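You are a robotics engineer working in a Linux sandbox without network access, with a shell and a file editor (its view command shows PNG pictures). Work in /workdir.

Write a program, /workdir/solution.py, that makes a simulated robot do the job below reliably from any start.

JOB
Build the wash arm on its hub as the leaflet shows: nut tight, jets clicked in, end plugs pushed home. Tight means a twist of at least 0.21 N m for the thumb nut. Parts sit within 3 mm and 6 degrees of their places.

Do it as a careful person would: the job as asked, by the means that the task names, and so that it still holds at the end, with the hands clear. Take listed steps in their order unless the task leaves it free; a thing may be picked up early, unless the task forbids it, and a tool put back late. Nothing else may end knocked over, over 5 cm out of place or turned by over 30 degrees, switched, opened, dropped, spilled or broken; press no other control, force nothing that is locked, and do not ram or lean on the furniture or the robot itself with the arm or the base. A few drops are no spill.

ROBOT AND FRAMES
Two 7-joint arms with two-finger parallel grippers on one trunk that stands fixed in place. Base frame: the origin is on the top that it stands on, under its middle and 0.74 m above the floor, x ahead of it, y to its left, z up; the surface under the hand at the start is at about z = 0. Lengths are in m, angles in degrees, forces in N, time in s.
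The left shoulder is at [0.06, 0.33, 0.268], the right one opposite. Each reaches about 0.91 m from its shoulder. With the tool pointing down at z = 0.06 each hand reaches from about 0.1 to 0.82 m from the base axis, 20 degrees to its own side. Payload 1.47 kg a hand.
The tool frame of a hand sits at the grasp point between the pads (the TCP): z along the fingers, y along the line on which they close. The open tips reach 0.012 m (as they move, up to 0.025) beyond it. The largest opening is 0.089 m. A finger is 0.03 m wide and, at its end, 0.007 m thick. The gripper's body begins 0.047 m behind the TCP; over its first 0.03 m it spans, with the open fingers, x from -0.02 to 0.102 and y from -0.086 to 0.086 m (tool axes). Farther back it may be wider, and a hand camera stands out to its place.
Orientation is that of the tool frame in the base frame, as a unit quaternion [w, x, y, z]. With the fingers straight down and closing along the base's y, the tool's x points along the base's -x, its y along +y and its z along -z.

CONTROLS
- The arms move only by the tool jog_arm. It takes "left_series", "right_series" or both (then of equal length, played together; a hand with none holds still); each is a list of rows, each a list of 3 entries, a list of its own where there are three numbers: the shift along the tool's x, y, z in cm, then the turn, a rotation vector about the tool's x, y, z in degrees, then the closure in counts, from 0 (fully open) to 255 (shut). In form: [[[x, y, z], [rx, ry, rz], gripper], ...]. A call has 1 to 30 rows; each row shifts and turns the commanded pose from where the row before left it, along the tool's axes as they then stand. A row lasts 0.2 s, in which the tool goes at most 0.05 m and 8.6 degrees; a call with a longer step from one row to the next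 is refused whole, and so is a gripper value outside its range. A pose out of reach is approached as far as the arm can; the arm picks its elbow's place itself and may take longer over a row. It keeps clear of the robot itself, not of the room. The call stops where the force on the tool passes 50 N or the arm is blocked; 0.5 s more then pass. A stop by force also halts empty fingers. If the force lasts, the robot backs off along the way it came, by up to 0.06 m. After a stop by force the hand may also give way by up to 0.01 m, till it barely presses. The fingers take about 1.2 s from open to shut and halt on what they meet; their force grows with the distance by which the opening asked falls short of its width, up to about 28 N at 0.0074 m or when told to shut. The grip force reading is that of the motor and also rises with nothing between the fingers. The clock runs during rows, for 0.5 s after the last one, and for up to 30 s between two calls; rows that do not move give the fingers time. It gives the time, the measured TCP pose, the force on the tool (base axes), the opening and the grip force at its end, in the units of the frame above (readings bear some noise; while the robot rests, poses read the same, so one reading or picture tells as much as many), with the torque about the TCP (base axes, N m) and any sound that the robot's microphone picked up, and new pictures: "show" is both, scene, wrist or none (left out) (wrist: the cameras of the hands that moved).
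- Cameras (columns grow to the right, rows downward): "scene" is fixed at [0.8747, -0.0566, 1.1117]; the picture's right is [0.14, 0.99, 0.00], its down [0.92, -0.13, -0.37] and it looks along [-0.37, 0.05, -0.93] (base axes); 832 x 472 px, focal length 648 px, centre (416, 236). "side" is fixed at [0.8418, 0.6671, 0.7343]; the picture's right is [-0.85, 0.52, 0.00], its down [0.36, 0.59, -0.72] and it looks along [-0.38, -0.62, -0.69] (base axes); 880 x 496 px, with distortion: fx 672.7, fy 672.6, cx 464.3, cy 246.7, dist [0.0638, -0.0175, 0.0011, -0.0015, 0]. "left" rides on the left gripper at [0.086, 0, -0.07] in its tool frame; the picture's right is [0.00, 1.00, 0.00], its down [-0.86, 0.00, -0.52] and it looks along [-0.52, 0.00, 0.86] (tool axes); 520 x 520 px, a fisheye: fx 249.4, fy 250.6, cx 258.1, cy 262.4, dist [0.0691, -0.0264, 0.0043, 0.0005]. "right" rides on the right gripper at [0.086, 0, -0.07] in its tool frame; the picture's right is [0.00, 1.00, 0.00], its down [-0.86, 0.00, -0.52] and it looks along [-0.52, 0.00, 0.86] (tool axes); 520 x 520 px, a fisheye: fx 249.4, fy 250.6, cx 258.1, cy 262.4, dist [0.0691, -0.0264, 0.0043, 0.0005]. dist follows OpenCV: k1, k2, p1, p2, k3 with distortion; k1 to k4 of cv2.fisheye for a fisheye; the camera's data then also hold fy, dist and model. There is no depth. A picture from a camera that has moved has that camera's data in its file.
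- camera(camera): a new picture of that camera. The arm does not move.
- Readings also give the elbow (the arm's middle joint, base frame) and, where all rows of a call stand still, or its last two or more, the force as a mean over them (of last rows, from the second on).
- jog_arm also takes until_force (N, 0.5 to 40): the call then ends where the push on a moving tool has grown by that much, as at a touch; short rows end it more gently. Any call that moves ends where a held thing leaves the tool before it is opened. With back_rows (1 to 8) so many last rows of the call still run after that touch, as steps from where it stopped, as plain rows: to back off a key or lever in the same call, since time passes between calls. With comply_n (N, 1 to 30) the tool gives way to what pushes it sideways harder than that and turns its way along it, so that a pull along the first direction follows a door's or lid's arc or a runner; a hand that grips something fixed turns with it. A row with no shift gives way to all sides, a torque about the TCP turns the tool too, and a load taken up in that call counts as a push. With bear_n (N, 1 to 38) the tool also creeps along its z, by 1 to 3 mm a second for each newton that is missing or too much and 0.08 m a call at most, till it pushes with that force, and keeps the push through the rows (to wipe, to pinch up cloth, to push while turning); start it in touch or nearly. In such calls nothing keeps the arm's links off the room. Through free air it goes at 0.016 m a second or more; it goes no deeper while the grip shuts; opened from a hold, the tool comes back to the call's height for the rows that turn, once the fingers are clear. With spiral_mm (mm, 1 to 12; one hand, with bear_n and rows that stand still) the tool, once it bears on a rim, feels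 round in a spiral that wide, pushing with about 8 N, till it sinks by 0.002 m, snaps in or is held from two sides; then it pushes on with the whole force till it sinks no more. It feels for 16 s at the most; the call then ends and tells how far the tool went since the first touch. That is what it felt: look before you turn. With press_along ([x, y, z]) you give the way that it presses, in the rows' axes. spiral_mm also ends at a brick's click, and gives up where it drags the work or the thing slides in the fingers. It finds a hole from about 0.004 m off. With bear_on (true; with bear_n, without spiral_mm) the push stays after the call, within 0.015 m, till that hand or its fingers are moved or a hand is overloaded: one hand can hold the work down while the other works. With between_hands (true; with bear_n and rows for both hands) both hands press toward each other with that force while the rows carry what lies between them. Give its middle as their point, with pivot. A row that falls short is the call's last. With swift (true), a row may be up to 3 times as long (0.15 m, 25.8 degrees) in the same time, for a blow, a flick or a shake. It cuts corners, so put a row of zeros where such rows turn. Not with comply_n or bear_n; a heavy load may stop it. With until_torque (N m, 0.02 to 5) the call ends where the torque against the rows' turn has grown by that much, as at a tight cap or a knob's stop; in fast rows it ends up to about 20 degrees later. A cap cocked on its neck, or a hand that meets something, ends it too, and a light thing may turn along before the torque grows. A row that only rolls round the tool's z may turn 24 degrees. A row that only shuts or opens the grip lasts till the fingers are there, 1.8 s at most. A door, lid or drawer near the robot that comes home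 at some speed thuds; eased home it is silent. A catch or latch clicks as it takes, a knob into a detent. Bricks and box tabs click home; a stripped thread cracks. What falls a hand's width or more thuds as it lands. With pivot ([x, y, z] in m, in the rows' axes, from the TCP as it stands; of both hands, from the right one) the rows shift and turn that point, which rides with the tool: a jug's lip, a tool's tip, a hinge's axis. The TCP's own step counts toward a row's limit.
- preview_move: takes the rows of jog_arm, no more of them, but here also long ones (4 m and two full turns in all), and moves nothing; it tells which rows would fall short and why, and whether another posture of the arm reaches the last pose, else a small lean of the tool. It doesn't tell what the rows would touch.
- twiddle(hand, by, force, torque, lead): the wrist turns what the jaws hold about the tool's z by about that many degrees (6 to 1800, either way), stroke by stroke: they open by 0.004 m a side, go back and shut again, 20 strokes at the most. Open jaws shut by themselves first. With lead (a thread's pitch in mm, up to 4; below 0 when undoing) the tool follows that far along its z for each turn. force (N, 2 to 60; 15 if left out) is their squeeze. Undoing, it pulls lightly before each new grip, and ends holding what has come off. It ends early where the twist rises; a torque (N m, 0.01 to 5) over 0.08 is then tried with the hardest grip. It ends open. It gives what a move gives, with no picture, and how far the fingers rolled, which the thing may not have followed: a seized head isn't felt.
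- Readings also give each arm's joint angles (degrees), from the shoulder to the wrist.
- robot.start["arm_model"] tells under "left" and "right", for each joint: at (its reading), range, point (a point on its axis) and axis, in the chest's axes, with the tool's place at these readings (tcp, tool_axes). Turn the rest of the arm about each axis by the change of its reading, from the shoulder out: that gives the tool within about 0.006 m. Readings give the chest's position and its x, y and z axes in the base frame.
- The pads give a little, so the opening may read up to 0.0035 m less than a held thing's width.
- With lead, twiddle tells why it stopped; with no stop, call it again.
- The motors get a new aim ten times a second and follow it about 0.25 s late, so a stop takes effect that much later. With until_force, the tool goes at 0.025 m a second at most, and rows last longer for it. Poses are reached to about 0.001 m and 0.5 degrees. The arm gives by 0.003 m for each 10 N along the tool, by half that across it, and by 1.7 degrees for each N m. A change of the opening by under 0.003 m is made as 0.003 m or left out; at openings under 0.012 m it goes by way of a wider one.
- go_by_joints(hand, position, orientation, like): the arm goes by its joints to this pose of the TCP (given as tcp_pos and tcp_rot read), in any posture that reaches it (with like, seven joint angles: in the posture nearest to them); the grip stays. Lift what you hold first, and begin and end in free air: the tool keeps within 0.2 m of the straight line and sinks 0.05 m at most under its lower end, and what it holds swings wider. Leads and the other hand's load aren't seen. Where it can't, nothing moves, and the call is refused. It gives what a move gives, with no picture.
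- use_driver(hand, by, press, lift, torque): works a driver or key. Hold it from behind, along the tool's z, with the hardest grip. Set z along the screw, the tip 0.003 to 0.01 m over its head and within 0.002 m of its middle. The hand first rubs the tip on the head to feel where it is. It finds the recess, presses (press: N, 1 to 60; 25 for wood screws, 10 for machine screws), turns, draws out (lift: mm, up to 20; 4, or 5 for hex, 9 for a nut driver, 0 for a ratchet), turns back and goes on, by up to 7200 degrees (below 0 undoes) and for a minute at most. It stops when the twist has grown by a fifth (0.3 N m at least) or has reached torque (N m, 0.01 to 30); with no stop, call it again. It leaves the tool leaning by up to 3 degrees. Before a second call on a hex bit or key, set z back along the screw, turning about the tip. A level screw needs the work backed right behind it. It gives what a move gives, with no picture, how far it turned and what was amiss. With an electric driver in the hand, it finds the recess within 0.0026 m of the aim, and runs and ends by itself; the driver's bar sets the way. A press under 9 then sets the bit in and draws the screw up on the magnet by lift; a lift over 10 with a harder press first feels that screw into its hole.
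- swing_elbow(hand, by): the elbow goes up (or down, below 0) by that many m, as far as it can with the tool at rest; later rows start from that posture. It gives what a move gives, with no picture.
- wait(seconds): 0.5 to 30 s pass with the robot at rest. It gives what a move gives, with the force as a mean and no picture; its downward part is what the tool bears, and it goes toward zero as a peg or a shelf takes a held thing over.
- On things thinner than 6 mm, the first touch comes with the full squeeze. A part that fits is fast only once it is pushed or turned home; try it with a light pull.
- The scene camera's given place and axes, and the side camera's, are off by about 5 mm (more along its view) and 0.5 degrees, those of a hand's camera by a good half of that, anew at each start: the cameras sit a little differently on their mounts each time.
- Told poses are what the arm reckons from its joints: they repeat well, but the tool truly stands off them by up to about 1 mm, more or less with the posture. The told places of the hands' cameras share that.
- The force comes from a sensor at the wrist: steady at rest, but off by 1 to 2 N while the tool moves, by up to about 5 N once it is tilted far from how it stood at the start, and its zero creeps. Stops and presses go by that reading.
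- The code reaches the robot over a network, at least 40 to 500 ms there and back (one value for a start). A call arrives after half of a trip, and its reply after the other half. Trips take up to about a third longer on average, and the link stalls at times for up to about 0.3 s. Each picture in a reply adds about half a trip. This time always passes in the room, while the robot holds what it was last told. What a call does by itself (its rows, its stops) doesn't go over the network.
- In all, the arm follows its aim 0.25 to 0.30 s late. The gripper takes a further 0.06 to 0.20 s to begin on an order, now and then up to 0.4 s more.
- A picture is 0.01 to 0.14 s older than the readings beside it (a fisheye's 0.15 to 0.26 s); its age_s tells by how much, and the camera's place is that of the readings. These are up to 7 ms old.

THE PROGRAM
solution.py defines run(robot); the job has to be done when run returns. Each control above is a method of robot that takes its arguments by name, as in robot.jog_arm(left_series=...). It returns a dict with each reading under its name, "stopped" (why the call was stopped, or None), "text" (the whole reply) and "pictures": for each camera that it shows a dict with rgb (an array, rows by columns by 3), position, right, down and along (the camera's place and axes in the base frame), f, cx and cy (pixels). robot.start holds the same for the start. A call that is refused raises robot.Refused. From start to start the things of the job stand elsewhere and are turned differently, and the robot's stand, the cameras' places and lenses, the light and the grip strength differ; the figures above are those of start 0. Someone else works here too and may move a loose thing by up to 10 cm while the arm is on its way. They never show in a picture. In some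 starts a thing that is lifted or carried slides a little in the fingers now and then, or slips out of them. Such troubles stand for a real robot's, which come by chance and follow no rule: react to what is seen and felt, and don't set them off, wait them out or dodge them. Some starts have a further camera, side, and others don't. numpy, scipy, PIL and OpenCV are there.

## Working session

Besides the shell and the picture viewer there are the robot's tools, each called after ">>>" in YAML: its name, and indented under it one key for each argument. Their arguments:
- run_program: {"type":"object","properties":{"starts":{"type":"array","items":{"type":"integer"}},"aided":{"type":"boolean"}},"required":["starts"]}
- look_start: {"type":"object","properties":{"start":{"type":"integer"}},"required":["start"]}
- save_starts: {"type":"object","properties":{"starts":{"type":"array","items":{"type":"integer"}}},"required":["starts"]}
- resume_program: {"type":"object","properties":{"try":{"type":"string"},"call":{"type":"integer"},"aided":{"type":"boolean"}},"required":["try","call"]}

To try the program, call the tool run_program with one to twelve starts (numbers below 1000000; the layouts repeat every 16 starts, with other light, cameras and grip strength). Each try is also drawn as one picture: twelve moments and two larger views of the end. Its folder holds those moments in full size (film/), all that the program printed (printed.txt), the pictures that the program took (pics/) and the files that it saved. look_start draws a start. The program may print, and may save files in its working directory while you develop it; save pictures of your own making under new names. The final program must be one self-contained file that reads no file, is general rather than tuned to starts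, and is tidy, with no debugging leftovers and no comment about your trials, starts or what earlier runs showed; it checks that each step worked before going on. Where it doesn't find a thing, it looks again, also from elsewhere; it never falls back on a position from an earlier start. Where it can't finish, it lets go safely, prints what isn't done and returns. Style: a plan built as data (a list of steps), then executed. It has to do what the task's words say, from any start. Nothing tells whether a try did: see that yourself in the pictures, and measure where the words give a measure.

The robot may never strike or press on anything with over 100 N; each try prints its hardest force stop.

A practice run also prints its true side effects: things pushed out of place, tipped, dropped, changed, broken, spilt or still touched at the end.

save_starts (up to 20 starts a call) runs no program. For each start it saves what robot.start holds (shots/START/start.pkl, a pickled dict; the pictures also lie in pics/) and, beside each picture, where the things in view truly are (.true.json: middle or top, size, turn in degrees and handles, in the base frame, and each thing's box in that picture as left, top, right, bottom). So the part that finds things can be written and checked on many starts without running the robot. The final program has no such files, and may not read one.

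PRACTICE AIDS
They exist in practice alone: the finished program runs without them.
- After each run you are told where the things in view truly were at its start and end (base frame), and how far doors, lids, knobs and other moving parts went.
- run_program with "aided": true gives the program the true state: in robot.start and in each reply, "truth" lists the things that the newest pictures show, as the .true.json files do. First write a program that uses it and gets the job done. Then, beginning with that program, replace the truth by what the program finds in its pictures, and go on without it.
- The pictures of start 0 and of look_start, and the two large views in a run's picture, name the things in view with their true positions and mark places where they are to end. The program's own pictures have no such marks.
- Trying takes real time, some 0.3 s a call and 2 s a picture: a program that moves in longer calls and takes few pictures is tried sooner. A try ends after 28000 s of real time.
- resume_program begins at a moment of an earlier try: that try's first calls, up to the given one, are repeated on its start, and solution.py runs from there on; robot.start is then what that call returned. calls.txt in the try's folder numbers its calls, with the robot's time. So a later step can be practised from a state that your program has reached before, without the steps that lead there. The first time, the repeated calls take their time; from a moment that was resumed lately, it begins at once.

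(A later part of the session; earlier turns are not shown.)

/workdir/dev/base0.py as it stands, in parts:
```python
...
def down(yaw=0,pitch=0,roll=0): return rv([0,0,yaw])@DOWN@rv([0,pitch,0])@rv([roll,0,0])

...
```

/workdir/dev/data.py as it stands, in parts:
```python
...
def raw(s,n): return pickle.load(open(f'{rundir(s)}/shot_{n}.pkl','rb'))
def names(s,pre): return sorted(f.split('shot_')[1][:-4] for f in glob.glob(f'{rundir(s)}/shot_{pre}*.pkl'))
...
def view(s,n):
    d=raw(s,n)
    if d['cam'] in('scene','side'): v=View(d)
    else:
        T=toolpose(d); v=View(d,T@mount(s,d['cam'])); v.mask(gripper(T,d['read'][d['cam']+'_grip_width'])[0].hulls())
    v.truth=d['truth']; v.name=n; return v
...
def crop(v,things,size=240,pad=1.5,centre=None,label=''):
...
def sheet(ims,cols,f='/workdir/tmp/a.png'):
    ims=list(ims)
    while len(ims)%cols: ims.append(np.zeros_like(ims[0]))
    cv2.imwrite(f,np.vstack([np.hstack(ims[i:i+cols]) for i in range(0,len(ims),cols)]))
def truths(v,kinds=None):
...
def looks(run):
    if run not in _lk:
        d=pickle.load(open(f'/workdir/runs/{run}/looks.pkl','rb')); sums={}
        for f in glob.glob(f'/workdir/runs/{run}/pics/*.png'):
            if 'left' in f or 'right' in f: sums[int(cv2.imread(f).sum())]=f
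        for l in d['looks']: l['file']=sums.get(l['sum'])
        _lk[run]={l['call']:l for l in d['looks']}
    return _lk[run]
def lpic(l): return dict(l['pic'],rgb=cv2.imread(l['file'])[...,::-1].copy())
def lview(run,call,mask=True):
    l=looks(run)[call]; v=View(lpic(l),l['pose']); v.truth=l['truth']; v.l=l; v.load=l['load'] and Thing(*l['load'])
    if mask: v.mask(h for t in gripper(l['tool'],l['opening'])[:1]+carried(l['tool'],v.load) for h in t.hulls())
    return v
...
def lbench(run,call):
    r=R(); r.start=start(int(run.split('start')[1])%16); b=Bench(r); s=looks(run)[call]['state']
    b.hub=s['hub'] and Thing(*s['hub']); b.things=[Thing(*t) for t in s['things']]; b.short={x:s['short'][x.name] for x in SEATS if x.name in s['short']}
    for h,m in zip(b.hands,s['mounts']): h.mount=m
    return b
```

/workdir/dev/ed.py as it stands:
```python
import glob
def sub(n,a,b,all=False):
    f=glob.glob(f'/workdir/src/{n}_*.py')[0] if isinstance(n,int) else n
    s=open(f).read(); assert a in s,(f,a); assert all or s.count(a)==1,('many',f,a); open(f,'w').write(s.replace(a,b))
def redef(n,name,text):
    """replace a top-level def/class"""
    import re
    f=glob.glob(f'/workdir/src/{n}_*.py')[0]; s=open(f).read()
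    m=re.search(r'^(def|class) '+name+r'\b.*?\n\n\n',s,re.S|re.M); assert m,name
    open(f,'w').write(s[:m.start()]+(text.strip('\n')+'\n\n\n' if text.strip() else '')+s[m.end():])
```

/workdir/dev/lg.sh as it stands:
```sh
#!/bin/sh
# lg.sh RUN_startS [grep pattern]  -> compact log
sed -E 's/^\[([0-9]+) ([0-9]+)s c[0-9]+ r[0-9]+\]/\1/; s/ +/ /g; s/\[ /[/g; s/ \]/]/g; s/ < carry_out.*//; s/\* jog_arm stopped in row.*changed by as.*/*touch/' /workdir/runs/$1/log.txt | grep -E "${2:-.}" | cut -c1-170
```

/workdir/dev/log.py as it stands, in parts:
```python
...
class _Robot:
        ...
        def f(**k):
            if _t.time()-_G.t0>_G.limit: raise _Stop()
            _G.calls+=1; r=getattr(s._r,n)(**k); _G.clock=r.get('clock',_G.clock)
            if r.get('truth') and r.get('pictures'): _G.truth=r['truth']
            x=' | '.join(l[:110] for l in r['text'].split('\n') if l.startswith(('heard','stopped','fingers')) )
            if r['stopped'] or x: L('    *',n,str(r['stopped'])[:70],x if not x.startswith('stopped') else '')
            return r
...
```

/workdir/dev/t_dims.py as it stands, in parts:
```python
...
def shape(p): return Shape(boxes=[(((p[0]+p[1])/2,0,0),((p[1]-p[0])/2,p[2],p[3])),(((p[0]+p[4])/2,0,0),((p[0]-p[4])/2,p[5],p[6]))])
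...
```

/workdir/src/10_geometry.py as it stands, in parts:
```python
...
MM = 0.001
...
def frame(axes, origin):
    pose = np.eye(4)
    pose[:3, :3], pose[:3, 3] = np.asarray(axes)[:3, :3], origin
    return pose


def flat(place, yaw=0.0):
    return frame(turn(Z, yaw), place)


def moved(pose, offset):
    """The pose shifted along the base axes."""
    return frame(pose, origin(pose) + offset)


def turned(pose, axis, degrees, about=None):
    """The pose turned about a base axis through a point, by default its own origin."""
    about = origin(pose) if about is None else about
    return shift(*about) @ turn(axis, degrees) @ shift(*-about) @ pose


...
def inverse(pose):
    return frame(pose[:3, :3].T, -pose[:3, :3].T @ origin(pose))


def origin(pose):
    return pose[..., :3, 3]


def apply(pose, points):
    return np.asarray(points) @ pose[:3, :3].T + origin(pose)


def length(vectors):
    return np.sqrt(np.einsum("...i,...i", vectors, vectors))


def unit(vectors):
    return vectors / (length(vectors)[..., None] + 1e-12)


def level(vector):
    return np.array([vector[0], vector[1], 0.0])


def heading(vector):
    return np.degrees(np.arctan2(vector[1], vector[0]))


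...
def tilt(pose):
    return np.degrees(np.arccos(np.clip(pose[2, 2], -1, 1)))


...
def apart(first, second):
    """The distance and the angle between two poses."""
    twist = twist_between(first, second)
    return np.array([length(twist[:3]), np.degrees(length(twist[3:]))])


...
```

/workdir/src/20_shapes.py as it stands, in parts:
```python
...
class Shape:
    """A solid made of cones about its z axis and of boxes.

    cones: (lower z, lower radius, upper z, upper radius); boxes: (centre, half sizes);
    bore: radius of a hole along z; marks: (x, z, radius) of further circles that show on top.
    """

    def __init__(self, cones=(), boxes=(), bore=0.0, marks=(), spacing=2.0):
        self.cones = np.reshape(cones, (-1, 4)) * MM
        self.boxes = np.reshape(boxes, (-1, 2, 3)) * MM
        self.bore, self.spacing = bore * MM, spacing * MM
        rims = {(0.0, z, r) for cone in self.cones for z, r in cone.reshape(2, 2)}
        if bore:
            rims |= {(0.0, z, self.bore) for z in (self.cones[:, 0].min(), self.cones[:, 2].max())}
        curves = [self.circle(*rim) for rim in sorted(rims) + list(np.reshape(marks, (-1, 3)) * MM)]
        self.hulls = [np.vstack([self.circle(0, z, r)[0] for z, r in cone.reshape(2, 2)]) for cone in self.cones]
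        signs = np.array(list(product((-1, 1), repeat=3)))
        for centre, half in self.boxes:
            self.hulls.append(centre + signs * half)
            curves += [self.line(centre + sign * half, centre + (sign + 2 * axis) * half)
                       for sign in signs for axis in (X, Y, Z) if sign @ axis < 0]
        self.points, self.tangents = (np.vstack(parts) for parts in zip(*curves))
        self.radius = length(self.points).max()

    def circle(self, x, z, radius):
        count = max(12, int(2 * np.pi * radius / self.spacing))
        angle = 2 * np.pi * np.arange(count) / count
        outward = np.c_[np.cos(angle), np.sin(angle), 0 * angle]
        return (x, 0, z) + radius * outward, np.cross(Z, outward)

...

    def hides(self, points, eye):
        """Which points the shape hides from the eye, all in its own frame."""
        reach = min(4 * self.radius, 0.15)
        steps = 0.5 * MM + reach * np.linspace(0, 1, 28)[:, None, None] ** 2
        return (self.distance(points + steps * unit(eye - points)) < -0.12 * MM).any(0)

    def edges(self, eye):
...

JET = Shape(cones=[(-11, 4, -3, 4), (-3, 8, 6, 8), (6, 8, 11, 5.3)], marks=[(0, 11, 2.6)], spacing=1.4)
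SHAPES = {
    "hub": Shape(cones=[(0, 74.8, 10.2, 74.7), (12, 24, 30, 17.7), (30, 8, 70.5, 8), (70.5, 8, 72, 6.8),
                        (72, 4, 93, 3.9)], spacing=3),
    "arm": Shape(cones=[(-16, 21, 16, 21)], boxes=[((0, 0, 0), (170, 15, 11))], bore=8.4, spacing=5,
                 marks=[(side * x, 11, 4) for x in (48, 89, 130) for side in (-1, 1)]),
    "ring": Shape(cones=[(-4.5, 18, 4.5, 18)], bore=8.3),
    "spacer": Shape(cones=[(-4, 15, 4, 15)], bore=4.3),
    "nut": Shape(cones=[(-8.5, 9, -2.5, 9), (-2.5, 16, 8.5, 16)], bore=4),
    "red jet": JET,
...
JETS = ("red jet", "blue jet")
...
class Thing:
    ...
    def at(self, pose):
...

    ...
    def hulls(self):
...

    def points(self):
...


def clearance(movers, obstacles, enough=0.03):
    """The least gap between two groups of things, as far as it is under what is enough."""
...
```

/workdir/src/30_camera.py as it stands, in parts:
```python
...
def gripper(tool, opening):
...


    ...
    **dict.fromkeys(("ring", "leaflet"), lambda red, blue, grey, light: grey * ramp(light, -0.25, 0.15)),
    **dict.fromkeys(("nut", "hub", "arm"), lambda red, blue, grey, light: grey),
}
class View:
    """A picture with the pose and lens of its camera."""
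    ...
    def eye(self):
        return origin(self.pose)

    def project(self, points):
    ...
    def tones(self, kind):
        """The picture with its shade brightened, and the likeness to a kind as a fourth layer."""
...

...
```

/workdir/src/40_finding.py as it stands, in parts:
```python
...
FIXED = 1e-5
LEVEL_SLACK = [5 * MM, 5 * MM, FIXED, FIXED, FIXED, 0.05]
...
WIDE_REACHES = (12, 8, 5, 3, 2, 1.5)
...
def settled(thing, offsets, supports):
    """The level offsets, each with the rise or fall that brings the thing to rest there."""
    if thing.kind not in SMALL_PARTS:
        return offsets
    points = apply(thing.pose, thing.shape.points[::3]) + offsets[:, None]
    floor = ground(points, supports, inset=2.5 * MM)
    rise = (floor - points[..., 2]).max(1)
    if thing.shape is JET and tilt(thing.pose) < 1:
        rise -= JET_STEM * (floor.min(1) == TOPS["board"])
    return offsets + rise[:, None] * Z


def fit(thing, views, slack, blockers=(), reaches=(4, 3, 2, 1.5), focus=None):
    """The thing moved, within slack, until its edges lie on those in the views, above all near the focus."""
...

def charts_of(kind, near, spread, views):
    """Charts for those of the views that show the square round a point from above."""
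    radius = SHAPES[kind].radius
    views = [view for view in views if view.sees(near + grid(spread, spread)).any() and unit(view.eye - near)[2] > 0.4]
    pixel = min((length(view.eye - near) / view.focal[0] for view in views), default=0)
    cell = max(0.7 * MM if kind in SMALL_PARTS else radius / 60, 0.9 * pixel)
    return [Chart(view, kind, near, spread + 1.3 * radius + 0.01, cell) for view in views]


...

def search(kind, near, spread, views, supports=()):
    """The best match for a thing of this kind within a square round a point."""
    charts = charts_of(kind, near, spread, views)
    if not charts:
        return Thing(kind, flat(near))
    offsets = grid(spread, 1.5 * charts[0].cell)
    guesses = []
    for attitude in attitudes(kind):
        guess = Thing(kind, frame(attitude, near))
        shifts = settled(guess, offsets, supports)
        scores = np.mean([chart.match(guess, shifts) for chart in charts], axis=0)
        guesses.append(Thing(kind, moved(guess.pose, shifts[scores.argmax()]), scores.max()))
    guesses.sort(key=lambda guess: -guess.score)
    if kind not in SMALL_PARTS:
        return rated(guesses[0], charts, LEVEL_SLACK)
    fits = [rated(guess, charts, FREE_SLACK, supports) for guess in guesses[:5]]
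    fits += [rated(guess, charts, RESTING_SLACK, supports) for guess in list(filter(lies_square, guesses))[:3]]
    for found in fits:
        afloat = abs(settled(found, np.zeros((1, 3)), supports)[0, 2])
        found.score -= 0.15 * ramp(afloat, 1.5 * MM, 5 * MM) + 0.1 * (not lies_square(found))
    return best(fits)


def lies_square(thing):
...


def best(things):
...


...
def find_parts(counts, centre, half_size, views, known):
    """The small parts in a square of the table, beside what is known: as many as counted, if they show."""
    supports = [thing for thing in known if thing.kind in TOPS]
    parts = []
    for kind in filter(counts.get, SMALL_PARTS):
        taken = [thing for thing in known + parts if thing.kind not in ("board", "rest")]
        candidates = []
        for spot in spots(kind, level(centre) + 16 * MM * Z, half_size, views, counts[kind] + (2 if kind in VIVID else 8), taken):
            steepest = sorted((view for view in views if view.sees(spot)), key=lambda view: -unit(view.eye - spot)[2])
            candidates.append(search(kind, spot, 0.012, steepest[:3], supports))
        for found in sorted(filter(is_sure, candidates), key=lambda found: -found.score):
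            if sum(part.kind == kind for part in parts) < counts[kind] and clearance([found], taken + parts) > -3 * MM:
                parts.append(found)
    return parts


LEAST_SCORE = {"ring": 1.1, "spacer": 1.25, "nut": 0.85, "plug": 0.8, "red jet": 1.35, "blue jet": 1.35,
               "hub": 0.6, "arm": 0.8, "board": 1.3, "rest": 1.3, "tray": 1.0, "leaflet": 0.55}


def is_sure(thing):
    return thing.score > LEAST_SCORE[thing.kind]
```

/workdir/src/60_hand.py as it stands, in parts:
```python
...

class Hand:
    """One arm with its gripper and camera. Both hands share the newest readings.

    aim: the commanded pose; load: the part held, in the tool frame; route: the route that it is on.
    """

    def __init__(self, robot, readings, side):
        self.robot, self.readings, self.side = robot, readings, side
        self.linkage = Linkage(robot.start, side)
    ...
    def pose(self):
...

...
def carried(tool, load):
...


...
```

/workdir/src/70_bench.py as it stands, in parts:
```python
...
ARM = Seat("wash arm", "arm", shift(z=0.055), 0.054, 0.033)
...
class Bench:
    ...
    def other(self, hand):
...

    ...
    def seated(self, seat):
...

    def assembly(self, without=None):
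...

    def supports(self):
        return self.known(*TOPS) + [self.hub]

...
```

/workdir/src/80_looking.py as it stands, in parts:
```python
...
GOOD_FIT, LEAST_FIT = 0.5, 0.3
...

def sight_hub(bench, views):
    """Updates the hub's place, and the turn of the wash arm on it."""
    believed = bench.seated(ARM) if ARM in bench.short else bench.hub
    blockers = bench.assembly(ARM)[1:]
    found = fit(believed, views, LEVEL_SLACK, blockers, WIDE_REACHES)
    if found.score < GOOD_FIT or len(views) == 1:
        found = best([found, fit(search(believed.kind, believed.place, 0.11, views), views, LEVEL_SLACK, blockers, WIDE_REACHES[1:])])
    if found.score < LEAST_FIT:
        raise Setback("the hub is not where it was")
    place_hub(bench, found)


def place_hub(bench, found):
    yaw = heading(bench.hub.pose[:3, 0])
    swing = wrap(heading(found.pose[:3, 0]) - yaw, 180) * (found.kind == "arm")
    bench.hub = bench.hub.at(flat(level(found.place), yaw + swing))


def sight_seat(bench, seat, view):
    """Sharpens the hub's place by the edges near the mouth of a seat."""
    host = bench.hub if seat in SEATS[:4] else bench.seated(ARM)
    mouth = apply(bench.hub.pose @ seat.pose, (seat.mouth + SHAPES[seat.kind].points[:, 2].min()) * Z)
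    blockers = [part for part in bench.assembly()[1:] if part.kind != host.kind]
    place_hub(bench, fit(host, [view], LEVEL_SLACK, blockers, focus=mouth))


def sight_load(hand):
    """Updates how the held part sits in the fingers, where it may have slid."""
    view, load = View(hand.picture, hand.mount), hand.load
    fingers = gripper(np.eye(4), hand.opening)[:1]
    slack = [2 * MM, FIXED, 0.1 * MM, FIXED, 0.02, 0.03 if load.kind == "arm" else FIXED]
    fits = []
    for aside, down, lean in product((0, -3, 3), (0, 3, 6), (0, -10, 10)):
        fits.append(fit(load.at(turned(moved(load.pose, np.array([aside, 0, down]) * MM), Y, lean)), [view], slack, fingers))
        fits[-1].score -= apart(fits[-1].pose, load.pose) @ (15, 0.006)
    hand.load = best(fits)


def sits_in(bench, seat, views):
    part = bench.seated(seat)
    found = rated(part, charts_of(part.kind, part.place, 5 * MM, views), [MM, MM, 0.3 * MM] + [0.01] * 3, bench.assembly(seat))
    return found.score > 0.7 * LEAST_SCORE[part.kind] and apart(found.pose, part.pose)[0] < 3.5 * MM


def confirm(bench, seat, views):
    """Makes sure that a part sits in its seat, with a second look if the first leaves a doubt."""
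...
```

View /workdir/tmp/a.png

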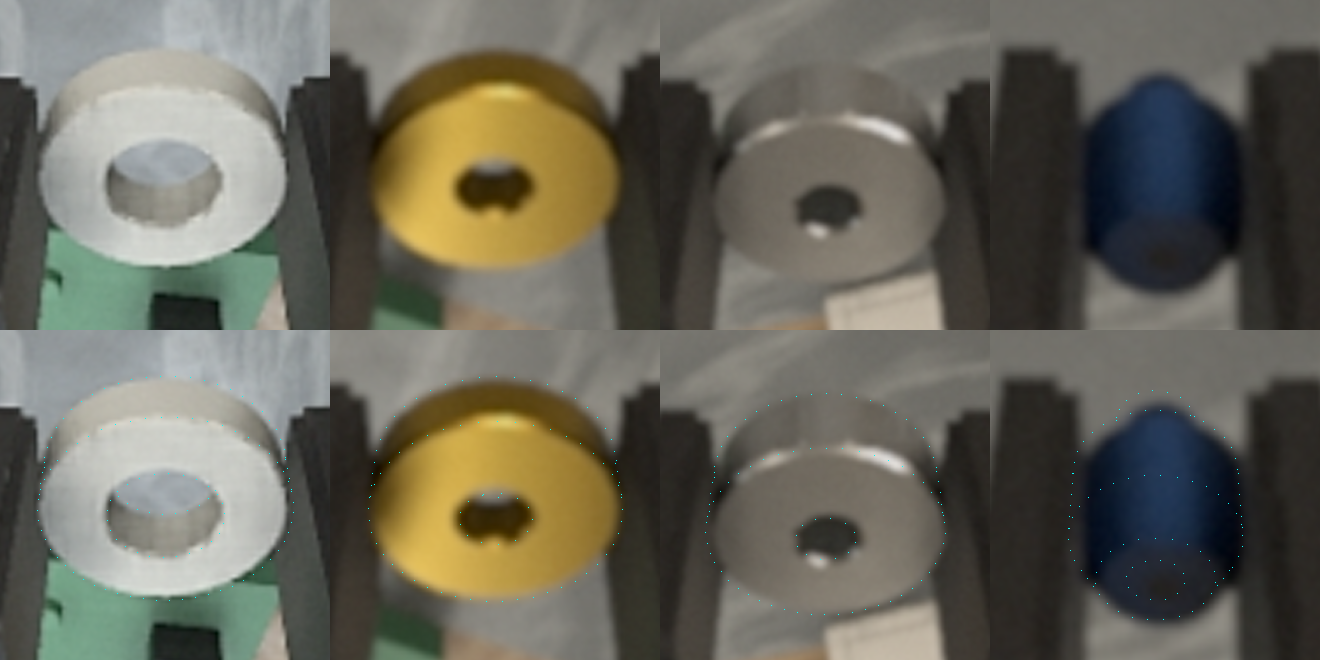

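```bash
cd /workdir; export OMP_NUM_THREADS=1 OPENBLAS_NUM_THREADS=1; cat > dev/t_dims2.py <<'E'
exec(open('/workdir/dev/data.py').read())
from scipy.optimize import minimize
MK={'ring':(lambda p:Shape(cones=[(-p[1],p[0],p[2],p[0])],bore=p[3]),[18,4.5,4.5,8.3]),
 'spacer':(lambda p:Shape(cones=[(-p[1],p[0],p[2],p[0])],bore=p[3]),[15,4,4,4.3]),
 'nut':(lambda p:Shape(cones=[(-8.5,9,-p[1],9),(-p[1],p[0],p[2],p[0])],bore=p[3]),[16,2.5,8.5,4]),
 'blue jet':(lambda p:Shape(cones=[(-11,p[0],-p[1],4),(-p[1],p[2],p[3],p[2]),(p[3],p[2],p[4],p[5])],marks=[(0,p[4],p[6])],spacing=1.4),[4,3,8,6,11,5.3,2.6])}
k=sys.argv[1]; D=[]
for run in sys.argv[2:]:
    for c,l in looks(run).items():
        for t in truths(l['truth'],[k]):
            d=length(t.place-origin(l['pose']))
            if d<.19 and t.tilt==0 and length(apply(inverse(l['tool']),t.place)[:2])<.02:
                if not l['load']: t.pose[2,3]=min((h+-t.shape.points[:,2].min() for h in(0,.018,.010,.03,.072)),key=lambda z:abs(z-t.pose[2,3]))
                v=lview(run,c,not l['load']); im=v.tones(k); v.tones=(lambda im:lambda k:im)(im); v.likenesses={}; v.image=None; D.append((t,v,gripper(l['tool'],l['opening'])[:1] if l['load'] else []))
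D=D[::max(1,len(D)//14)]
def sc(p):
    s=MK[k][0](p); return np.mean([fit(Thing(k,t.pose,shape=s),[v],[.002,.002,FIXED,FIXED,FIXED,FIXED],b,(3,1.5)).score for t,v,b in D])
def bias(p):
    s=MK[k][0](p); return np.array([(fit(Thing(k,t.pose,shape=s),[v],[.01,.01,.01,FIXED,FIXED,FIXED],b).place-t.place)[2]/MM for t,v,b in D])
p=np.array(MK[k][1],float); print(k,len(D),sc(p),bias(p)); best_=sc(p)
for st in(.5,.25,.25,.12):
    for i in range(len(p)):
        for sg in(-1,1):
            q=p.copy(); q[i]+=sg*st; x=sc(q)
            if x>best_: p,best_=q,x; break
print(p,best_,bias(p))
E
(python3 dev/t_dims2.py ring 017_start1 017_start4 017_start13; python3 dev/t_dims2.py nut 017_start4) > tmp/o1 & (python3 dev/t_dims2.py spacer 017_start4;python3 dev/t_dims2.py 'blue jet' 017_start4) > tmp/o2; wait; cat tmp/o1 tmp/o2
```

```text
ring 18 0.5606214171266033 [-1.95 -2.56 -2.11 -3.73 -3.34 -2.54 -0.75 -0.81 -1.24  2.04 -4.8  -0.85 -0.66 -0.87 -0.54 -0.78 -1.78 -1.7 ]
[17.87  3.38  4.38  8.3 ] 0.6460300796537707 [-0.39 -1.08 -0.69 -1.95 -1.65 -0.87  0.48  0.44  0.74  2.45 -2.01  0.5   0.45  0.25  0.65  0.33  0.08  0.09]
nut 5 0.47126861801597447 [ -1.6   -2.97  -1.57  -1.21 -10.46]
[15.75  2.38  8.25  3.62] 0.5229994123735466 [  1.48  -0.9    0.17   0.52 -10.08]
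spacer 10 0.4247543297891302 [-1.57 -3.16 -3.95 -7.83 -6.3  -3.41 -7.64 -2.38 -6.32 -6.5 ]
[14.62  2.88  3.13  4.05] 0.5955308473571331 [ 2.06  0.88  1.   -0.89 -0.16 -0.55 -1.04 -0.32 -1.78  1.62]
blue jet 5 0.4729785021799021 [ 1.62 -4.28  1.19 -0.27  1.39]
[ 3.37  2.87  8.    6.75 10.75  5.8   1.48] 0.6145716082288326 [ 0.35 -4.18 -0.03 -0.39  0.51]
```

```bash
cd /workdir; export OMP_NUM_THREADS=1 OPENBLAS_NUM_THREADS=1; cat > tmp/q.py <<'E'
exec(open('/workdir/dev/data.py').read())
ims=[]
for run,c in(('017_start4',210),('017_start4',251)):
    v=lview(run,c); b=lbench(run,c); t=fit(b.seated(ARM),[v],LEVEL_SLACK,b.assembly(ARM)[1:],WIDE_REACHES); print(t.score)
    v.image=lpic(v.l)['rgb']/255.
    ims.append(crop(v,[t],760,.85))
sheet(ims,2)
E
python3 tmp/q.py
```

```text
0.3311109735284683
0.4620004784654464
```

View /workdir/tmp/a.png

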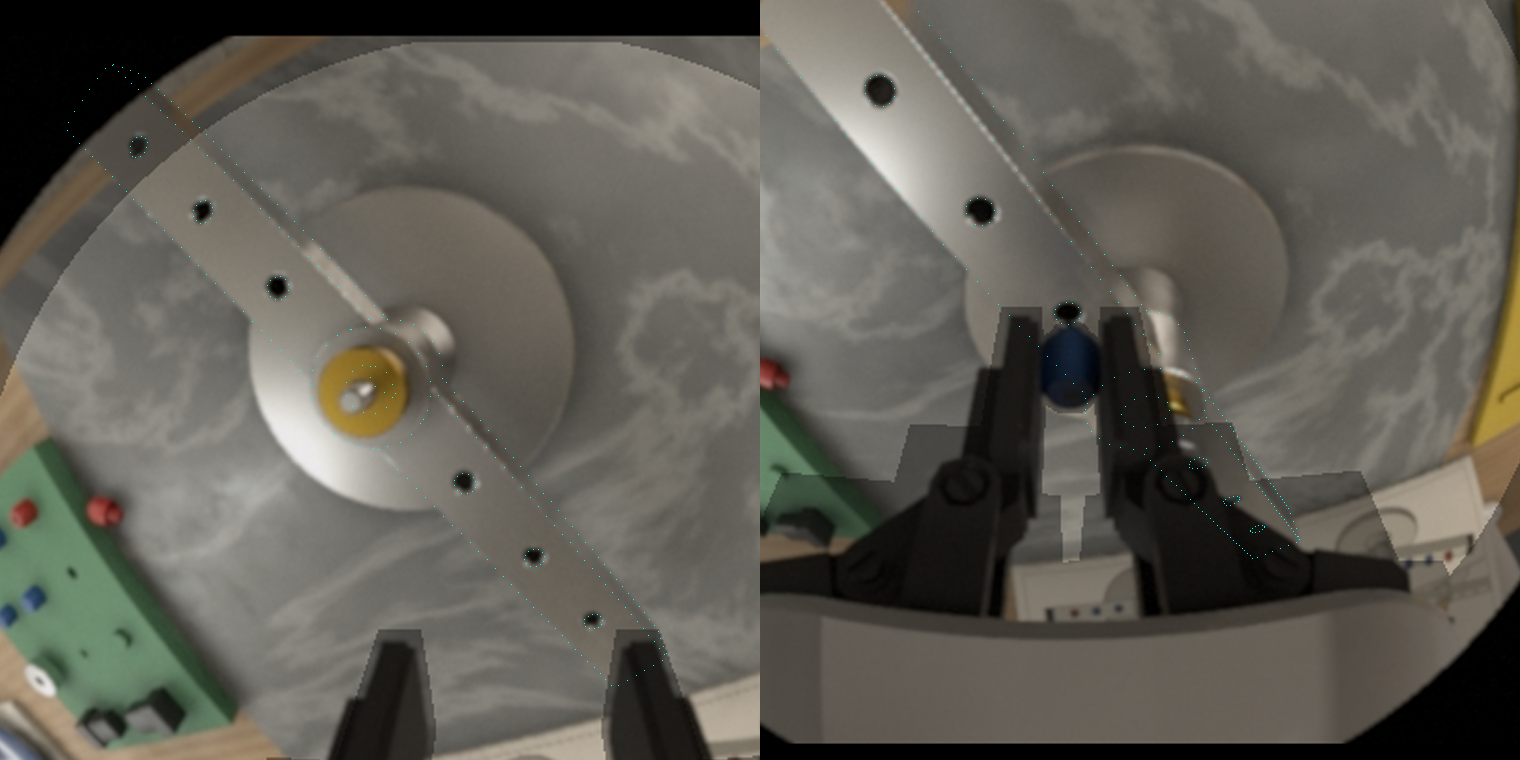

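```bash
cd /workdir; export OMP_NUM_THREADS=1 OPENBLAS_NUM_THREADS=1; cat >> dev/data.py <<'E'
def bare(t):
    s=copy(t.shape); s.edges=lambda e:(np.zeros((0,3)),0); return Thing(t.kind,t.pose,shape=s)
E
cat > tmp/q.py <<'E'
exec(open('/workdir/dev/data.py').read())
ims=[]
for run,c in(('017_start4',301),('017_start4',327),('017_start4',347),('017_start4',263)):
    v=lview(run,c,False); t=min(truths(v,['blue jet']),key=lambda t:length(t.place-((.565,.33,0) if c>300 else (.48,.16,0))))
    v.image=lpic(v.l)['rgb']/255.
    ims.append(crop(v,[bare(t)],220,1.6))
C=[]
for s in(1,5,8):
    for n in names(s,'r'):
        d=raw(s,n)
        for t in truths(d['truth'],JETS):
            r=t.place-d['position']
            if t.tilt==90 and unit(r)@d['along']>.85: C.append((length(r),s,n,t))
C.sort(key=lambda c:c[0])
for _,s,n,t in C[:8]:
    v=view(s,n); v.image=raw(s,n)['rgb']/255.; ims.append(crop(v,[bare(t)],220,1.3))
sheet(ims,6)
E
python3 tmp/q.py
```

```text
(no output)
```

View /workdir/tmp/a.png

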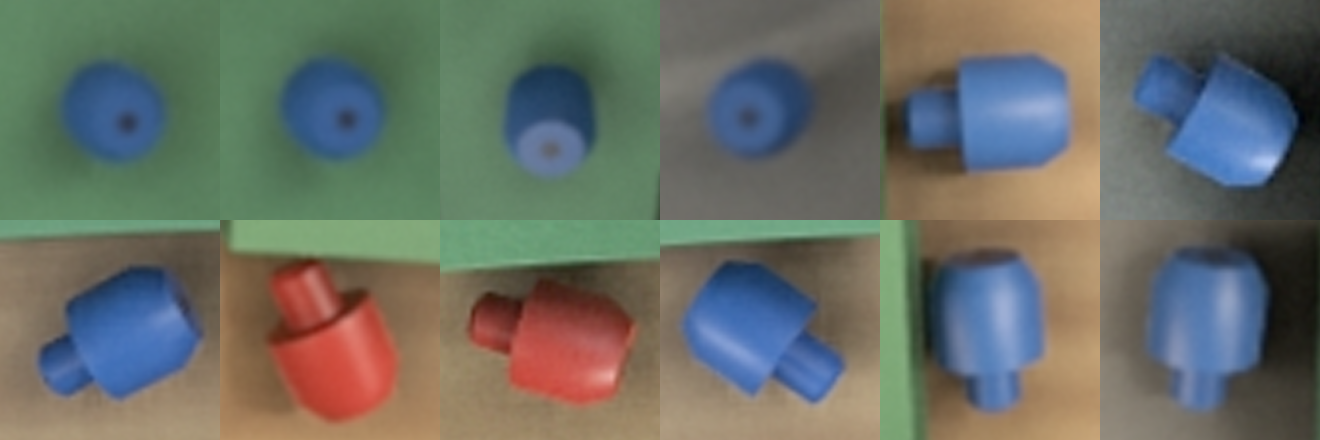

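```bash
cd /workdir; export OMP_NUM_THREADS=1 OPENBLAS_NUM_THREADS=1; cat > tmp/e.py <<'E'
exec(open('dev/ed.py').read())
sub(20,'''    bore: radius of a hole along z; marks: (x, z, radius) of further circles that show on top.
''','''    bore: radius of a hole along z; marks: (x, z, radius) of further circles that show on top;
    rounding: how far within the solid its rounded rims appear.
''')
sub(20,"marks=(), spacing=2.0):","marks=(), rounding=0.0, spacing=2.0):")
sub(20,'''        curves = [self.circle(*rim) for rim in sorted(rims) + list(np.reshape(marks, (-1, 3)) * MM)]
''','''        rims = [(x, z - np.sign(z) * rounding * MM, r - 0.3 * rounding * MM) for x, z, r in sorted(rims)]
        curves = [self.circle(*rim) for rim in rims + list(np.reshape(marks, (-1, 3)) * MM)]
''')
sub(20,'''        reach = min(4 * self.radius, 0.15)
        steps = 0.5 * MM + reach * np.linspace(0, 1, 28)[:, None, None] ** 2
        return (self.distance(points + steps * unit(eye - points)) < -0.12 * MM).any(0)
''','''        rays = unit(eye - points)
        near = length(np.cross(points, rays)) < self.radius
        if near.any():
            steps = 0.5 * MM + min(4 * self.radius, 0.15) * np.linspace(0, 1, 28)[:, None, None] ** 2
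            near[near] = self.contains(points[near] + steps * rays[near], 0.12 * MM).any(0)
        return near
''')
sub(20,'''    def hides(self, points, eye):
        """Which''','''    def contains(self, points, depth):
        """Which points lie at least so deep within the shape."""
        x, y, z = np.moveaxis(points, -1, 0)
        radial, within = np.sqrt(x * x + y * y), np.zeros(z.shape, bool)
        for low, low_radius, high, high_radius in self.cones:
            radius = low_radius + (z - low) * ((high_radius - low_radius) / (high - low))
            within |= (radial < radius - depth) & (z > low + depth) & (z < high - depth)
        for centre, half in self.boxes:
            within |= np.logical_and.reduce([np.abs(value - middle) < size - depth for value, middle, size in zip((x, y, z), centre, half)])
        return within & (radial > self.bore + depth) if self.bore else within

    def hides(self, points, eye):
        """Which''')
sub(20,'''JET = Shape(cones=[(-11, 4, -3, 4), (-3, 8, 6, 8), (6, 8, 11, 5.3)], marks=[(0, 11, 2.6)], spacing=1.4)''',
'''class Group:
    """Several things that look like one shape; their poses are given in its frame."""

    def __init__(self, things):
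        self.things = things
        self.hulls = [hull for thing in things for hull in thing.hulls()]
        self.radius = length(np.vstack(self.hulls)).max()

    def edges(self, eye):
        points, tangents = (np.vstack(parts) for parts in zip(*(thing.edges(eye) for thing in self.things)))
        shown = ~np.any([thing.hides(points, eye) for thing in self.things], axis=0)
        return points[shown], tangents[shown]


JET = Shape(cones=[(-11, 3.6, -3, 4), (-3, 8, 6.4, 8), (6.4, 8, 11, 5.7)], marks=[(0, 11, 1.4)], spacing=1.4)''')
sub(20,"(-4.5, 18, 4.5, 18)], bore=8.3)","(-4.5, 18, 4.5, 18)], bore=8.5, rounding=0.6)")
sub(20,"(-4, 15, 4, 15)], bore=4.3)","(-4, 15, 4, 15)], bore=4.35, rounding=1.0)")
sub(20,"(-2.5, 16, 8.5, 16)], bore=4)","(-2.5, 16, 8.5, 16)], bore=3.8, rounding=0.3)")
sub(40,"points = apply(thing.pose, thing.shape.points[::3]) + offsets[:, None]","points = np.vstack([hull[::1 + len(hull) // 16] for hull in thing.hulls()]) + offsets[:, None]")
sub(40,"+ 0.1 * (not lies_square(found))","+ 0.1 * (not lies_square(found) or tilt(found.pose) > 170)")
# search by model thing
sub(40,'''def charts_of(kind, near, spread, views):
    """Charts for those of the views that show the square round a point from above."""
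    radius = SHAPES[kind].radius
''','''def charts_of(thing, spread, views):
    """Charts for those of the views that show the square round a thing from above."""
    kind, near, radius = thing.kind, thing.place, thing.shape.radius
''')
sub(40,'''def search(kind, near, spread, views, supports=()):
    """The best match for a thing of this kind within a square round a point."""
    charts = charts_of(kind, near, spread, views)
    if not charts:
        return Thing(kind, flat(near))
''','''def search(kind, near, spread, views, supports=(), shape=None):
    """The best match for a thing of this kind within a square round a point."""
    sought = Thing(kind, flat(near), shape=shape)
    charts = charts_of(sought, spread, views)
    if not charts:
        return sought
''')
sub(40,"guess = Thing(kind, frame(attitude, near))","guess = sought.at(frame(attitude, near))")
sub(40,"shifts[scores.argmax()]), scores.max()))","shifts[scores.argmax()]), scores.max(), shape))")
sub(40,'''            candidates.append(search(kind, spot, 0.012, steepest[:3], supports))
''','''            candidates.append(search(kind, spot, 0.012, steepest[:3], supports))
            if len(distinct([found for found in candidates if is_sure(found, 0.25)], taken)) == counts[kind]:
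                break
''')
sub(40,'''        for found in sorted(filter(is_sure, candidates), key=lambda found: -found.score):
            if sum(part.kind == kind for part in parts) < counts[kind] and clearance([found], taken + parts) > -3 * MM:
                parts.append(found)
    return parts
''','''        parts += distinct(filter(is_sure, candidates), taken)[:counts[kind]]
    return parts


def distinct(candidates, taken):
    """The candidates, the best first, without those that overlap a better one or a thing already taken."""
    kept = []
    for found in sorted(candidates, key=lambda found: -found.score):
        if clearance([found], taken + kept) > -3 * MM and all(length(found.place - other.place) > 8 * MM for other in taken + kept):
            kept.append(found)
    return kept
''')
sub(40,'''def is_sure(thing):
    return thing.score > LEAST_SCORE[thing.kind]''','''def is_sure(thing, margin=0.0):
    return thing.score > LEAST_SCORE[thing.kind] + margin''')
sub(40,'"hub": 0.6, "arm": 0.8,','"hub": 0.6, "rotor": 0.6, "arm": 0.8,')
sub(30,'("nut", "hub", "arm")','("nut", "hub", "arm", "rotor")')
sub(70,'''    def supports(self):''','''    def work(self):
        """The hub with all that is fitted, as one thing: the rotor, once the wash arm is on."""
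        parts = [part.at(inverse(self.hub.pose) @ part.pose) for part in self.assembly()]
        return Thing("rotor" if ARM in self.short else "hub", self.hub.pose, shape=Group(parts))

    def supports(self):''')
redef(80,'sight_hub','''
def sight_hub(bench, views):
    """Updates the hub's place, and the turn of the wash arm on it."""
    work = bench.work()
    found = fit(work, views, LEVEL_SLACK, reaches=WIDE_REACHES)
    if found.score < GOOD_FIT and len(views) == 1 or found.score < LEAST_FIT:
        elsewhere = search(work.kind, work.place, 0.11, views, shape=work.shape)
        found = best([found, fit(elsewhere, views, LEVEL_SLACK, reaches=WIDE_REACHES[1:])])
    if found.score < LEAST_FIT:
        raise Lost("the hub is not where it was")
    place_hub(bench, found)
''')
sub(80,'(found.kind == "arm")\n','(found.kind != "hub")\n')
redef(80,'sight_seat','''
def sight_seat(bench, seat, view):
    """Sharpens the hub's place by the edges near the mouth of a seat."""
    mouth = apply(bench.hub.pose @ seat.pose, (seat.mouth + SHAPES[seat.kind].points[:, 2].min()) * Z)
    place_hub(bench, fit(bench.work(), [view], LEVEL_SLACK, focus=mouth))
''')
redef(80,'sight_load','''
def sight_load(hand):
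    """Updates how the held part sits in the fingers.

    One camera cannot tell its distance, so it is taken to have moved either across the fingers or down.
    """
    view, load = View(hand.picture, hand.mount), hand.load
    fingers = gripper(np.eye(4), hand.opening)[:1]
    turns = [FIXED, 0.02, 0.03 if load.kind == "arm" else FIXED]
    along = X if abs(load.pose[0, 2]) > 0.7 else Z
    fits = []
    for way, distances, doubt in ((X + Z - along, (0, -3, 3), 0.0), (along, (-6, -3, 3, 6), 0.04)):
        for distance, lean in product(distances, (0, -10, 10)):
            guess = load.at(turned(moved(load.pose, distance * MM * way), Y, lean))
            fits.append(fit(guess, [view], [*(2 * MM * way + 0.1 * MM * Y + FIXED), *turns], fingers))
            step = hand.pose[:3, :3] @ (fits[-1].place - load.place)
            fits[-1].score -= doubt + 30 * length(step) + 25 * min(step[2], 0) + 0.006 * apart(fits[-1].pose, load.pose)[1]
    hand.load = best(fits)
''')
sub(80,"charts_of(part.kind, part.place, 5 * MM, views)","charts_of(part, 5 * MM, views)")
sub(60,'''class Hand:''','''class Lost(Setback):
    """One of the large things is not where it was believed to be."""


class Hand:''')
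E
python3 tmp/e.py; cat > dev/t_log.py <<'E'
exec(open('/workdir/dev/data.py').read())
what=sys.argv[1]
for run in sys.argv[2:]:
  prev=None
  for c,l in looks(run).items():
    b=lbench(run,c)
    if what=='load':
        if not l['load']: prev=None; continue
        h=b.hands[l['side']=='right']; h.picture=lpic(l); h.load=prev or Thing(*l['load']); h.readings[h.side+'_grip_width']=l['opening']
        h.readings[h.side+'_tcp_pos']=origin(l['tool']); h.readings[h.side+'_tcp_rot']=np.roll(Rotation.from_matrix(l['tool'][:3,:3]).as_quat(),1)
        p0=h.load.place; t0=time.time(); sight_load(h); prev=h.load; w=carried(l['tool'],h.load)[0]; T=truths(l['truth'],[w.kind])
        if T: t=min(T,key=lambda t:length(t.place-w.place)); print(c,w.kind,'d',(h.load.place-p0)/MM,'err',(w.place-t.place)@l['tool'][:3,:3]/MM,f't{tilt(w.pose):.1f}/{t.tilt} {w.score:.2f} {time.time()-t0:.1f}s')
    if what=='hub' and b.hub and length(level(b.hub.place-origin(l['tool'])))<.2 and l['tool'][2,3]<.3:
        v=lview(run,c); w=b.work(); t0=time.time(); f=fit(w,[v],LEVEL_SLACK,reaches=WIDE_REACHES); t1=time.time(); e=search(w.kind,w.place+(.05,-.06,0),.11,[v],shape=w.shape); t2=time.time()
        g=fit(e,[v],LEVEL_SLACK,reaches=WIDE_REACHES[1:]); bad=max(fit(w.at(turned(moved(w.pose,d),Z,a)),[v],LEVEL_SLACK,reaches=WIDE_REACHES).score for d,a in((.041*w.pose[:3,0],0),(.03*Y,0),(.05*X,20),(0*X,25*(w.kind=='rotor')))[:3+(w.kind=='rotor')])
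        T=truths(v,['hub']); 
        if T: print(c,w.kind,(f.place-T[0].place)[:2]/MM,f'{heading(f.pose[:3,0]):.1f} s{f.score:.2f} search {length(g.place-f.place)/MM:.1f} s{e.score:.2f} false {bad:.2f} {t1-t0:.1f}s {t2-t1:.1f}s')
E
python3 dev/t_log.py load 017_start4 017_start13 > tmp/o1 & python3 dev/t_log.py hub 017_start4 > tmp/o2; wait; cat tmp/o1 tmp/o2
```

```text
31 ring d [-0.09 -0.01 -0.  ] err [-0.77 -0.29 -0.13] t0.0/0 0.51 0.2s
32 ring d [-0.26 -0.02 -0.  ] err [-0.54 -0.23 -0.43] t0.7/0 0.67 0.2s
37 ring d [-0.1  -0.03  0.  ] err [-0.7  -0.47 -0.53] t1.7/0 0.63 0.2s
69 ring d [-0.11 -0.01 -0.  ] err [-0.45  0.44  0.29] t0.8/0 0.47 0.2s
70 ring d [-0.09  0.   -0.  ] err [-0.64 -0.27 -0.41] t0.9/0 0.54 0.2s
89 arm d [ 0.   -0.01  6.28] err [-0.15  0.81 -1.89] t0.1/0 0.40 0.2s
90 arm d [ 0.   -0.    1.86] err [-0.3  -0.17 -0.05] t0.9/1 0.50 0.2s
109 spacer d [-1.22  0.   -0.  ] err [-0.8  -0.13  0.41] t0.0/0 0.59 0.1s
110 spacer d [ 0.43  0.   -0.  ] err [-0.1   0.01  0.01] t0.0/0 0.59 0.2s
159 spacer d [-1.29 -0.   -0.  ] err [-0.98 -0.02  0.14] t1.1/0 0.57 0.1s
160 spacer d [-0.12  0.   -0.  ] err [-0.71 -0.15  0.14] t1.3/0 0.66 0.2s
201 spacer d [-1.29  0.   -0.  ] err [-0.97  0.44  0.28] t0.7/0 0.61 0.1s
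202 spacer d [-0.07 -0.   -0.  ] err [-0.66  0.4   0.67] t2.4/1 0.65 0.1s
220 nut d [-0.58 -0.01 -0.  ] err [-0.43  0.45  0.74] t0.8/0 0.51 0.2s
221 nut d [-0.  0. -0.] err [-0.16 -0.43  0.34] t0.6/0 0.52 0.2s
250 blue jet d [-0.26  0.02  0.  ] err [-1.2   0.7  -0.04] t0.7/0 0.36 0.2s
251 blue jet d [-0.06  0.05  0.  ] err [-0.66  0.13  0.15] t0.3/1 0.38 0.2s
289 blue jet d [-0.2  -0.04  0.  ] err [-0.75  0.58 -0.31] t0.6/0 0.57 0.2s
290 blue jet d [-0.2   0.05  0.  ] err [-0.96  0.28 -0.02] t0.7/1 0.47 0.2s
32 ring d [-0.33 -0.02  0.  ] err [-0.09  0.3  -0.37] t0.0/0 0.65 0.2s
33 ring d [ 0.04 -0.01 -0.  ] err [-0.71 -0.43 -0.5 ] t1.7/2 0.68 0.2s
67 ring d [-0.8  -0.03 -0.  ] err [ 0.41  0.14 -0.03] t0.0/0 0.63 0.2s
68 ring d [-0.06 -0.02 -0.  ] err [-0.21 -0.18  0.38] t0.5/1 0.67 0.2s
108 ring d [-0.47  0.03 -0.  ] err [-0.21 -0.49 -0.27] t0.0/0 0.64 0.2s
109 ring d [-0.03  0.02 -0.  ] err [ 0.72 -0.48  0.24] t0.4/1 0.68 0.2s
114 ring d [ 0.06 -0.   -0.  ] err [ 0.33 -0.13 -0.86] t1.8/2 0.70 0.2s
147 ring d [-0.64 -0.    0.  ] err [-0.16 -0.22  0.19] t0.0/0 0.71 0.2s
148 ring d [-0.01  0.    0.  ] err [-0.31  0.17 -0.31] t1.1/2 0.73 0.2s
182 ring d [-0.58 -0.02 -0.  ] err [ 0.43  0.42 -0.21] t0.2/0 0.58 0.2s
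183 ring d [ 0.   -0.01 -0.  ] err [ 0.36 -0.57 -0.32] t0.8/0 0.55 0.2s
224 ring d [-0.05 -0.03  0.  ] err [-0.19 -0.39 -0.61] t0.0/0 0.59 0.2s
225 ring d [-0.05  0.01  0.  ] err [ 0.46 -0.47 -0.1 ] t1.0/1 0.60 0.2s
31 hub [0.91 0.5 ] -0.0 s0.57 search 0.0 s0.91 false 0.07 0.1s 0.1s
32 hub [0.63 0.2 ] 0.0 s0.54 search 0.0 s0.85 false 0.08 0.0s 0.1s
37 hub [ 0.68 -0.05] 0.0 s0.53 search 0.0 s0.79 false 0.06 0.0s 0.1s
47 hub [1.88 0.63] 0.0 s0.41 search 0.0 s0.75 false 0.13 0.0s 0.1s
58 hub [ 1.14 -0.5 ] 0.0 s0.54 search 0.0 s0.88 false 0.10 0.0s 0.1s
59 hub [1.4  0.04] 0.0 s0.41 search 0.0 s0.73 false 0.10 0.0s 0.1s
62 hub [1.14 0.96] 0.0 s0.42 search 0.0 s0.47 false 0.09 0.0s 0.1s
63 hub [2.27 4.49] 0.0 s0.41 search 1.6 s0.18 false 0.17 0.0s 0.1s
69 hub [0.77 0.56] 0.0 s0.57 search 0.0 s0.92 false 0.06 0.0s 0.1s
70 hub [0.36 0.2 ] 0.0 s0.43 search 0.0 s0.72 false 0.07 0.0s 0.1s
78 hub [0.2  0.46] -0.0 s0.45 search 0.0 s0.77 false 0.07 0.0s 0.1s
89 hub [-0.21  0.53] -0.0 s0.56 search 165.9 s0.28 false 0.19 0.0s 0.1s
90 hub [-0.87  0.01] 0.0 s0.48 search 173.6 s0.33 false 0.16 0.0s 0.1s
98 rotor [-0.21  0.15] 20.1 s0.59 search 174.9 s0.23 false 0.34 0.0s 0.7s
109 rotor [0.69 0.24] 20.1 s0.47 search 29.7 s0.10 false 0.27 0.0s 0.7s
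110 rotor [-0.39  0.73] 20.2 s0.46 search 81.4 s0.20 false 0.25 0.0s 0.7s
122 rotor [1.64 1.94] 20.3 s0.50 search 164.4 s0.21 false 0.30 0.0s 0.8s
148 rotor [0.24 0.84] 20.2 s0.51 search 164.7 s0.16 false 0.31 0.0s 0.7s
149 rotor [0.48 1.8 ] 20.3 s0.51 search 165.1 s0.19 false 0.30 0.0s 0.7s
152 rotor [1.37 1.41] 20.4 s0.50 search 157.2 s0.18 false 0.29 0.0s 0.8s
153 rotor [-0.11  0.23] 21.2 s0.50 search 164.3 s0.16 false 0.38 0.0s 0.9s
159 rotor [0.04 0.58] 20.1 s0.43 search 161.4 s0.20 false 0.27 0.0s 0.7s
160 rotor [-0.25 -0.06] 20.1 s0.44 search 171.2 s0.17 false 0.21 0.0s 0.7s
172 rotor [0.19 0.31] 19.9 s0.46 search 160.3 s0.19 false 0.29 0.0s 0.8s
190 rotor [0.35 0.6 ] 20.0 s0.49 search 172.4 s0.18 false 0.31 0.0s 0.7s
191 rotor [0.99 1.71] 20.3 s0.50 search 162.7 s0.21 false 0.27 0.0s 0.7s
194 rotor [-0.17  0.92] 20.2 s0.45 search 36.0 s0.10 false 0.27 0.0s 0.7s
195 rotor [0.77 3.11] 21.2 s0.35 search 23.1 s0.24 false 0.34 0.0s 0.9s
201 rotor [0.17 0.56] 19.9 s0.45 search 149.9 s0.24 false 0.28 0.0s 0.7s
202 rotor [0.37 0.53] 20.1 s0.44 search 160.6 s0.18 false 0.22 0.0s 0.7s
210 rotor [-0.04  0.4 ] 20.0 s0.42 search 160.7 s0.23 false 0.25 0.0s 0.7s
220 rotor [0.15 0.68] 19.9 s0.45 search 168.7 s0.18 false 0.25 0.0s 0.7s
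221 rotor [0.23 0.64] 20.2 s0.44 search 167.9 s0.16 false 0.24 0.0s 0.7s
229 rotor [0.36 0.64] 20.0 s0.46 search 160.4 s0.20 false 0.28 0.1s 0.8s
231 rotor [0.24 0.44] 20.1 s0.44 search 166.3 s0.17 false 0.28 0.0s 0.8s
232 rotor [0.4  0.83] 20.1 s0.42 search 145.7 s0.18 false 0.27 0.1s 0.8s
240 rotor [0.44 0.53] 19.9 s0.42 search 82.7 s0.19 false 0.23 0.0s 0.8s
250 rotor [0.01 0.75] 19.8 s0.42 search 171.7 s0.19 false 0.22 0.1s 0.8s
251 rotor [-0.26  0.7 ] 20.3 s0.39 search 165.9 s0.18 false 0.20 0.0s 0.8s
263 rotor [-0.22  0.43] 19.4 s0.49 search 10.1 s0.18 false 0.39 0.1s 0.8s
289 rotor [0.34 0.84] 19.3 s0.43 search 93.4 s0.16 false 0.24 0.1s 0.8s
290 rotor [0.16 0.85] 19.6 s0.44 search 86.0 s0.16 false 0.26 0.1s 0.8s
298 rotor [0.58 0.37] 19.0 s0.39 search 97.2 s0.15 false 0.21 0.1s 0.9s
```

```bash
cd /workdir; export OMP_NUM_THREADS=1 OPENBLAS_NUM_THREADS=1; cat >> dev/data.py <<'E'
def whole(v,things=(),label=''):
    im=np.ascontiguousarray(((v.image*(0.65+0.35*v.usable[...,None])).clip(0,1)**0.8*255).astype(np.uint8)[...,::-1])
    for t in things:
        for u in v.project(t.edges(v.eye)[0]):
            if 0<=u[0]<im.shape[1]-1 and 0<=u[1]<im.shape[0]-1: im[int(u[1]+.5),int(u[0]+.5)]=(255,255,0)
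    cv2.putText(im,label,(2,11),0,0.38,(0,255,255),1); return im
E
cat > tmp/q.py <<'E'
exec(open('/workdir/dev/data.py').read())
sheet([whole(lview('017_start4',c)) for c in (83,89,90)],3)
E
python3 tmp/q.py
```

```text
(no output)
```

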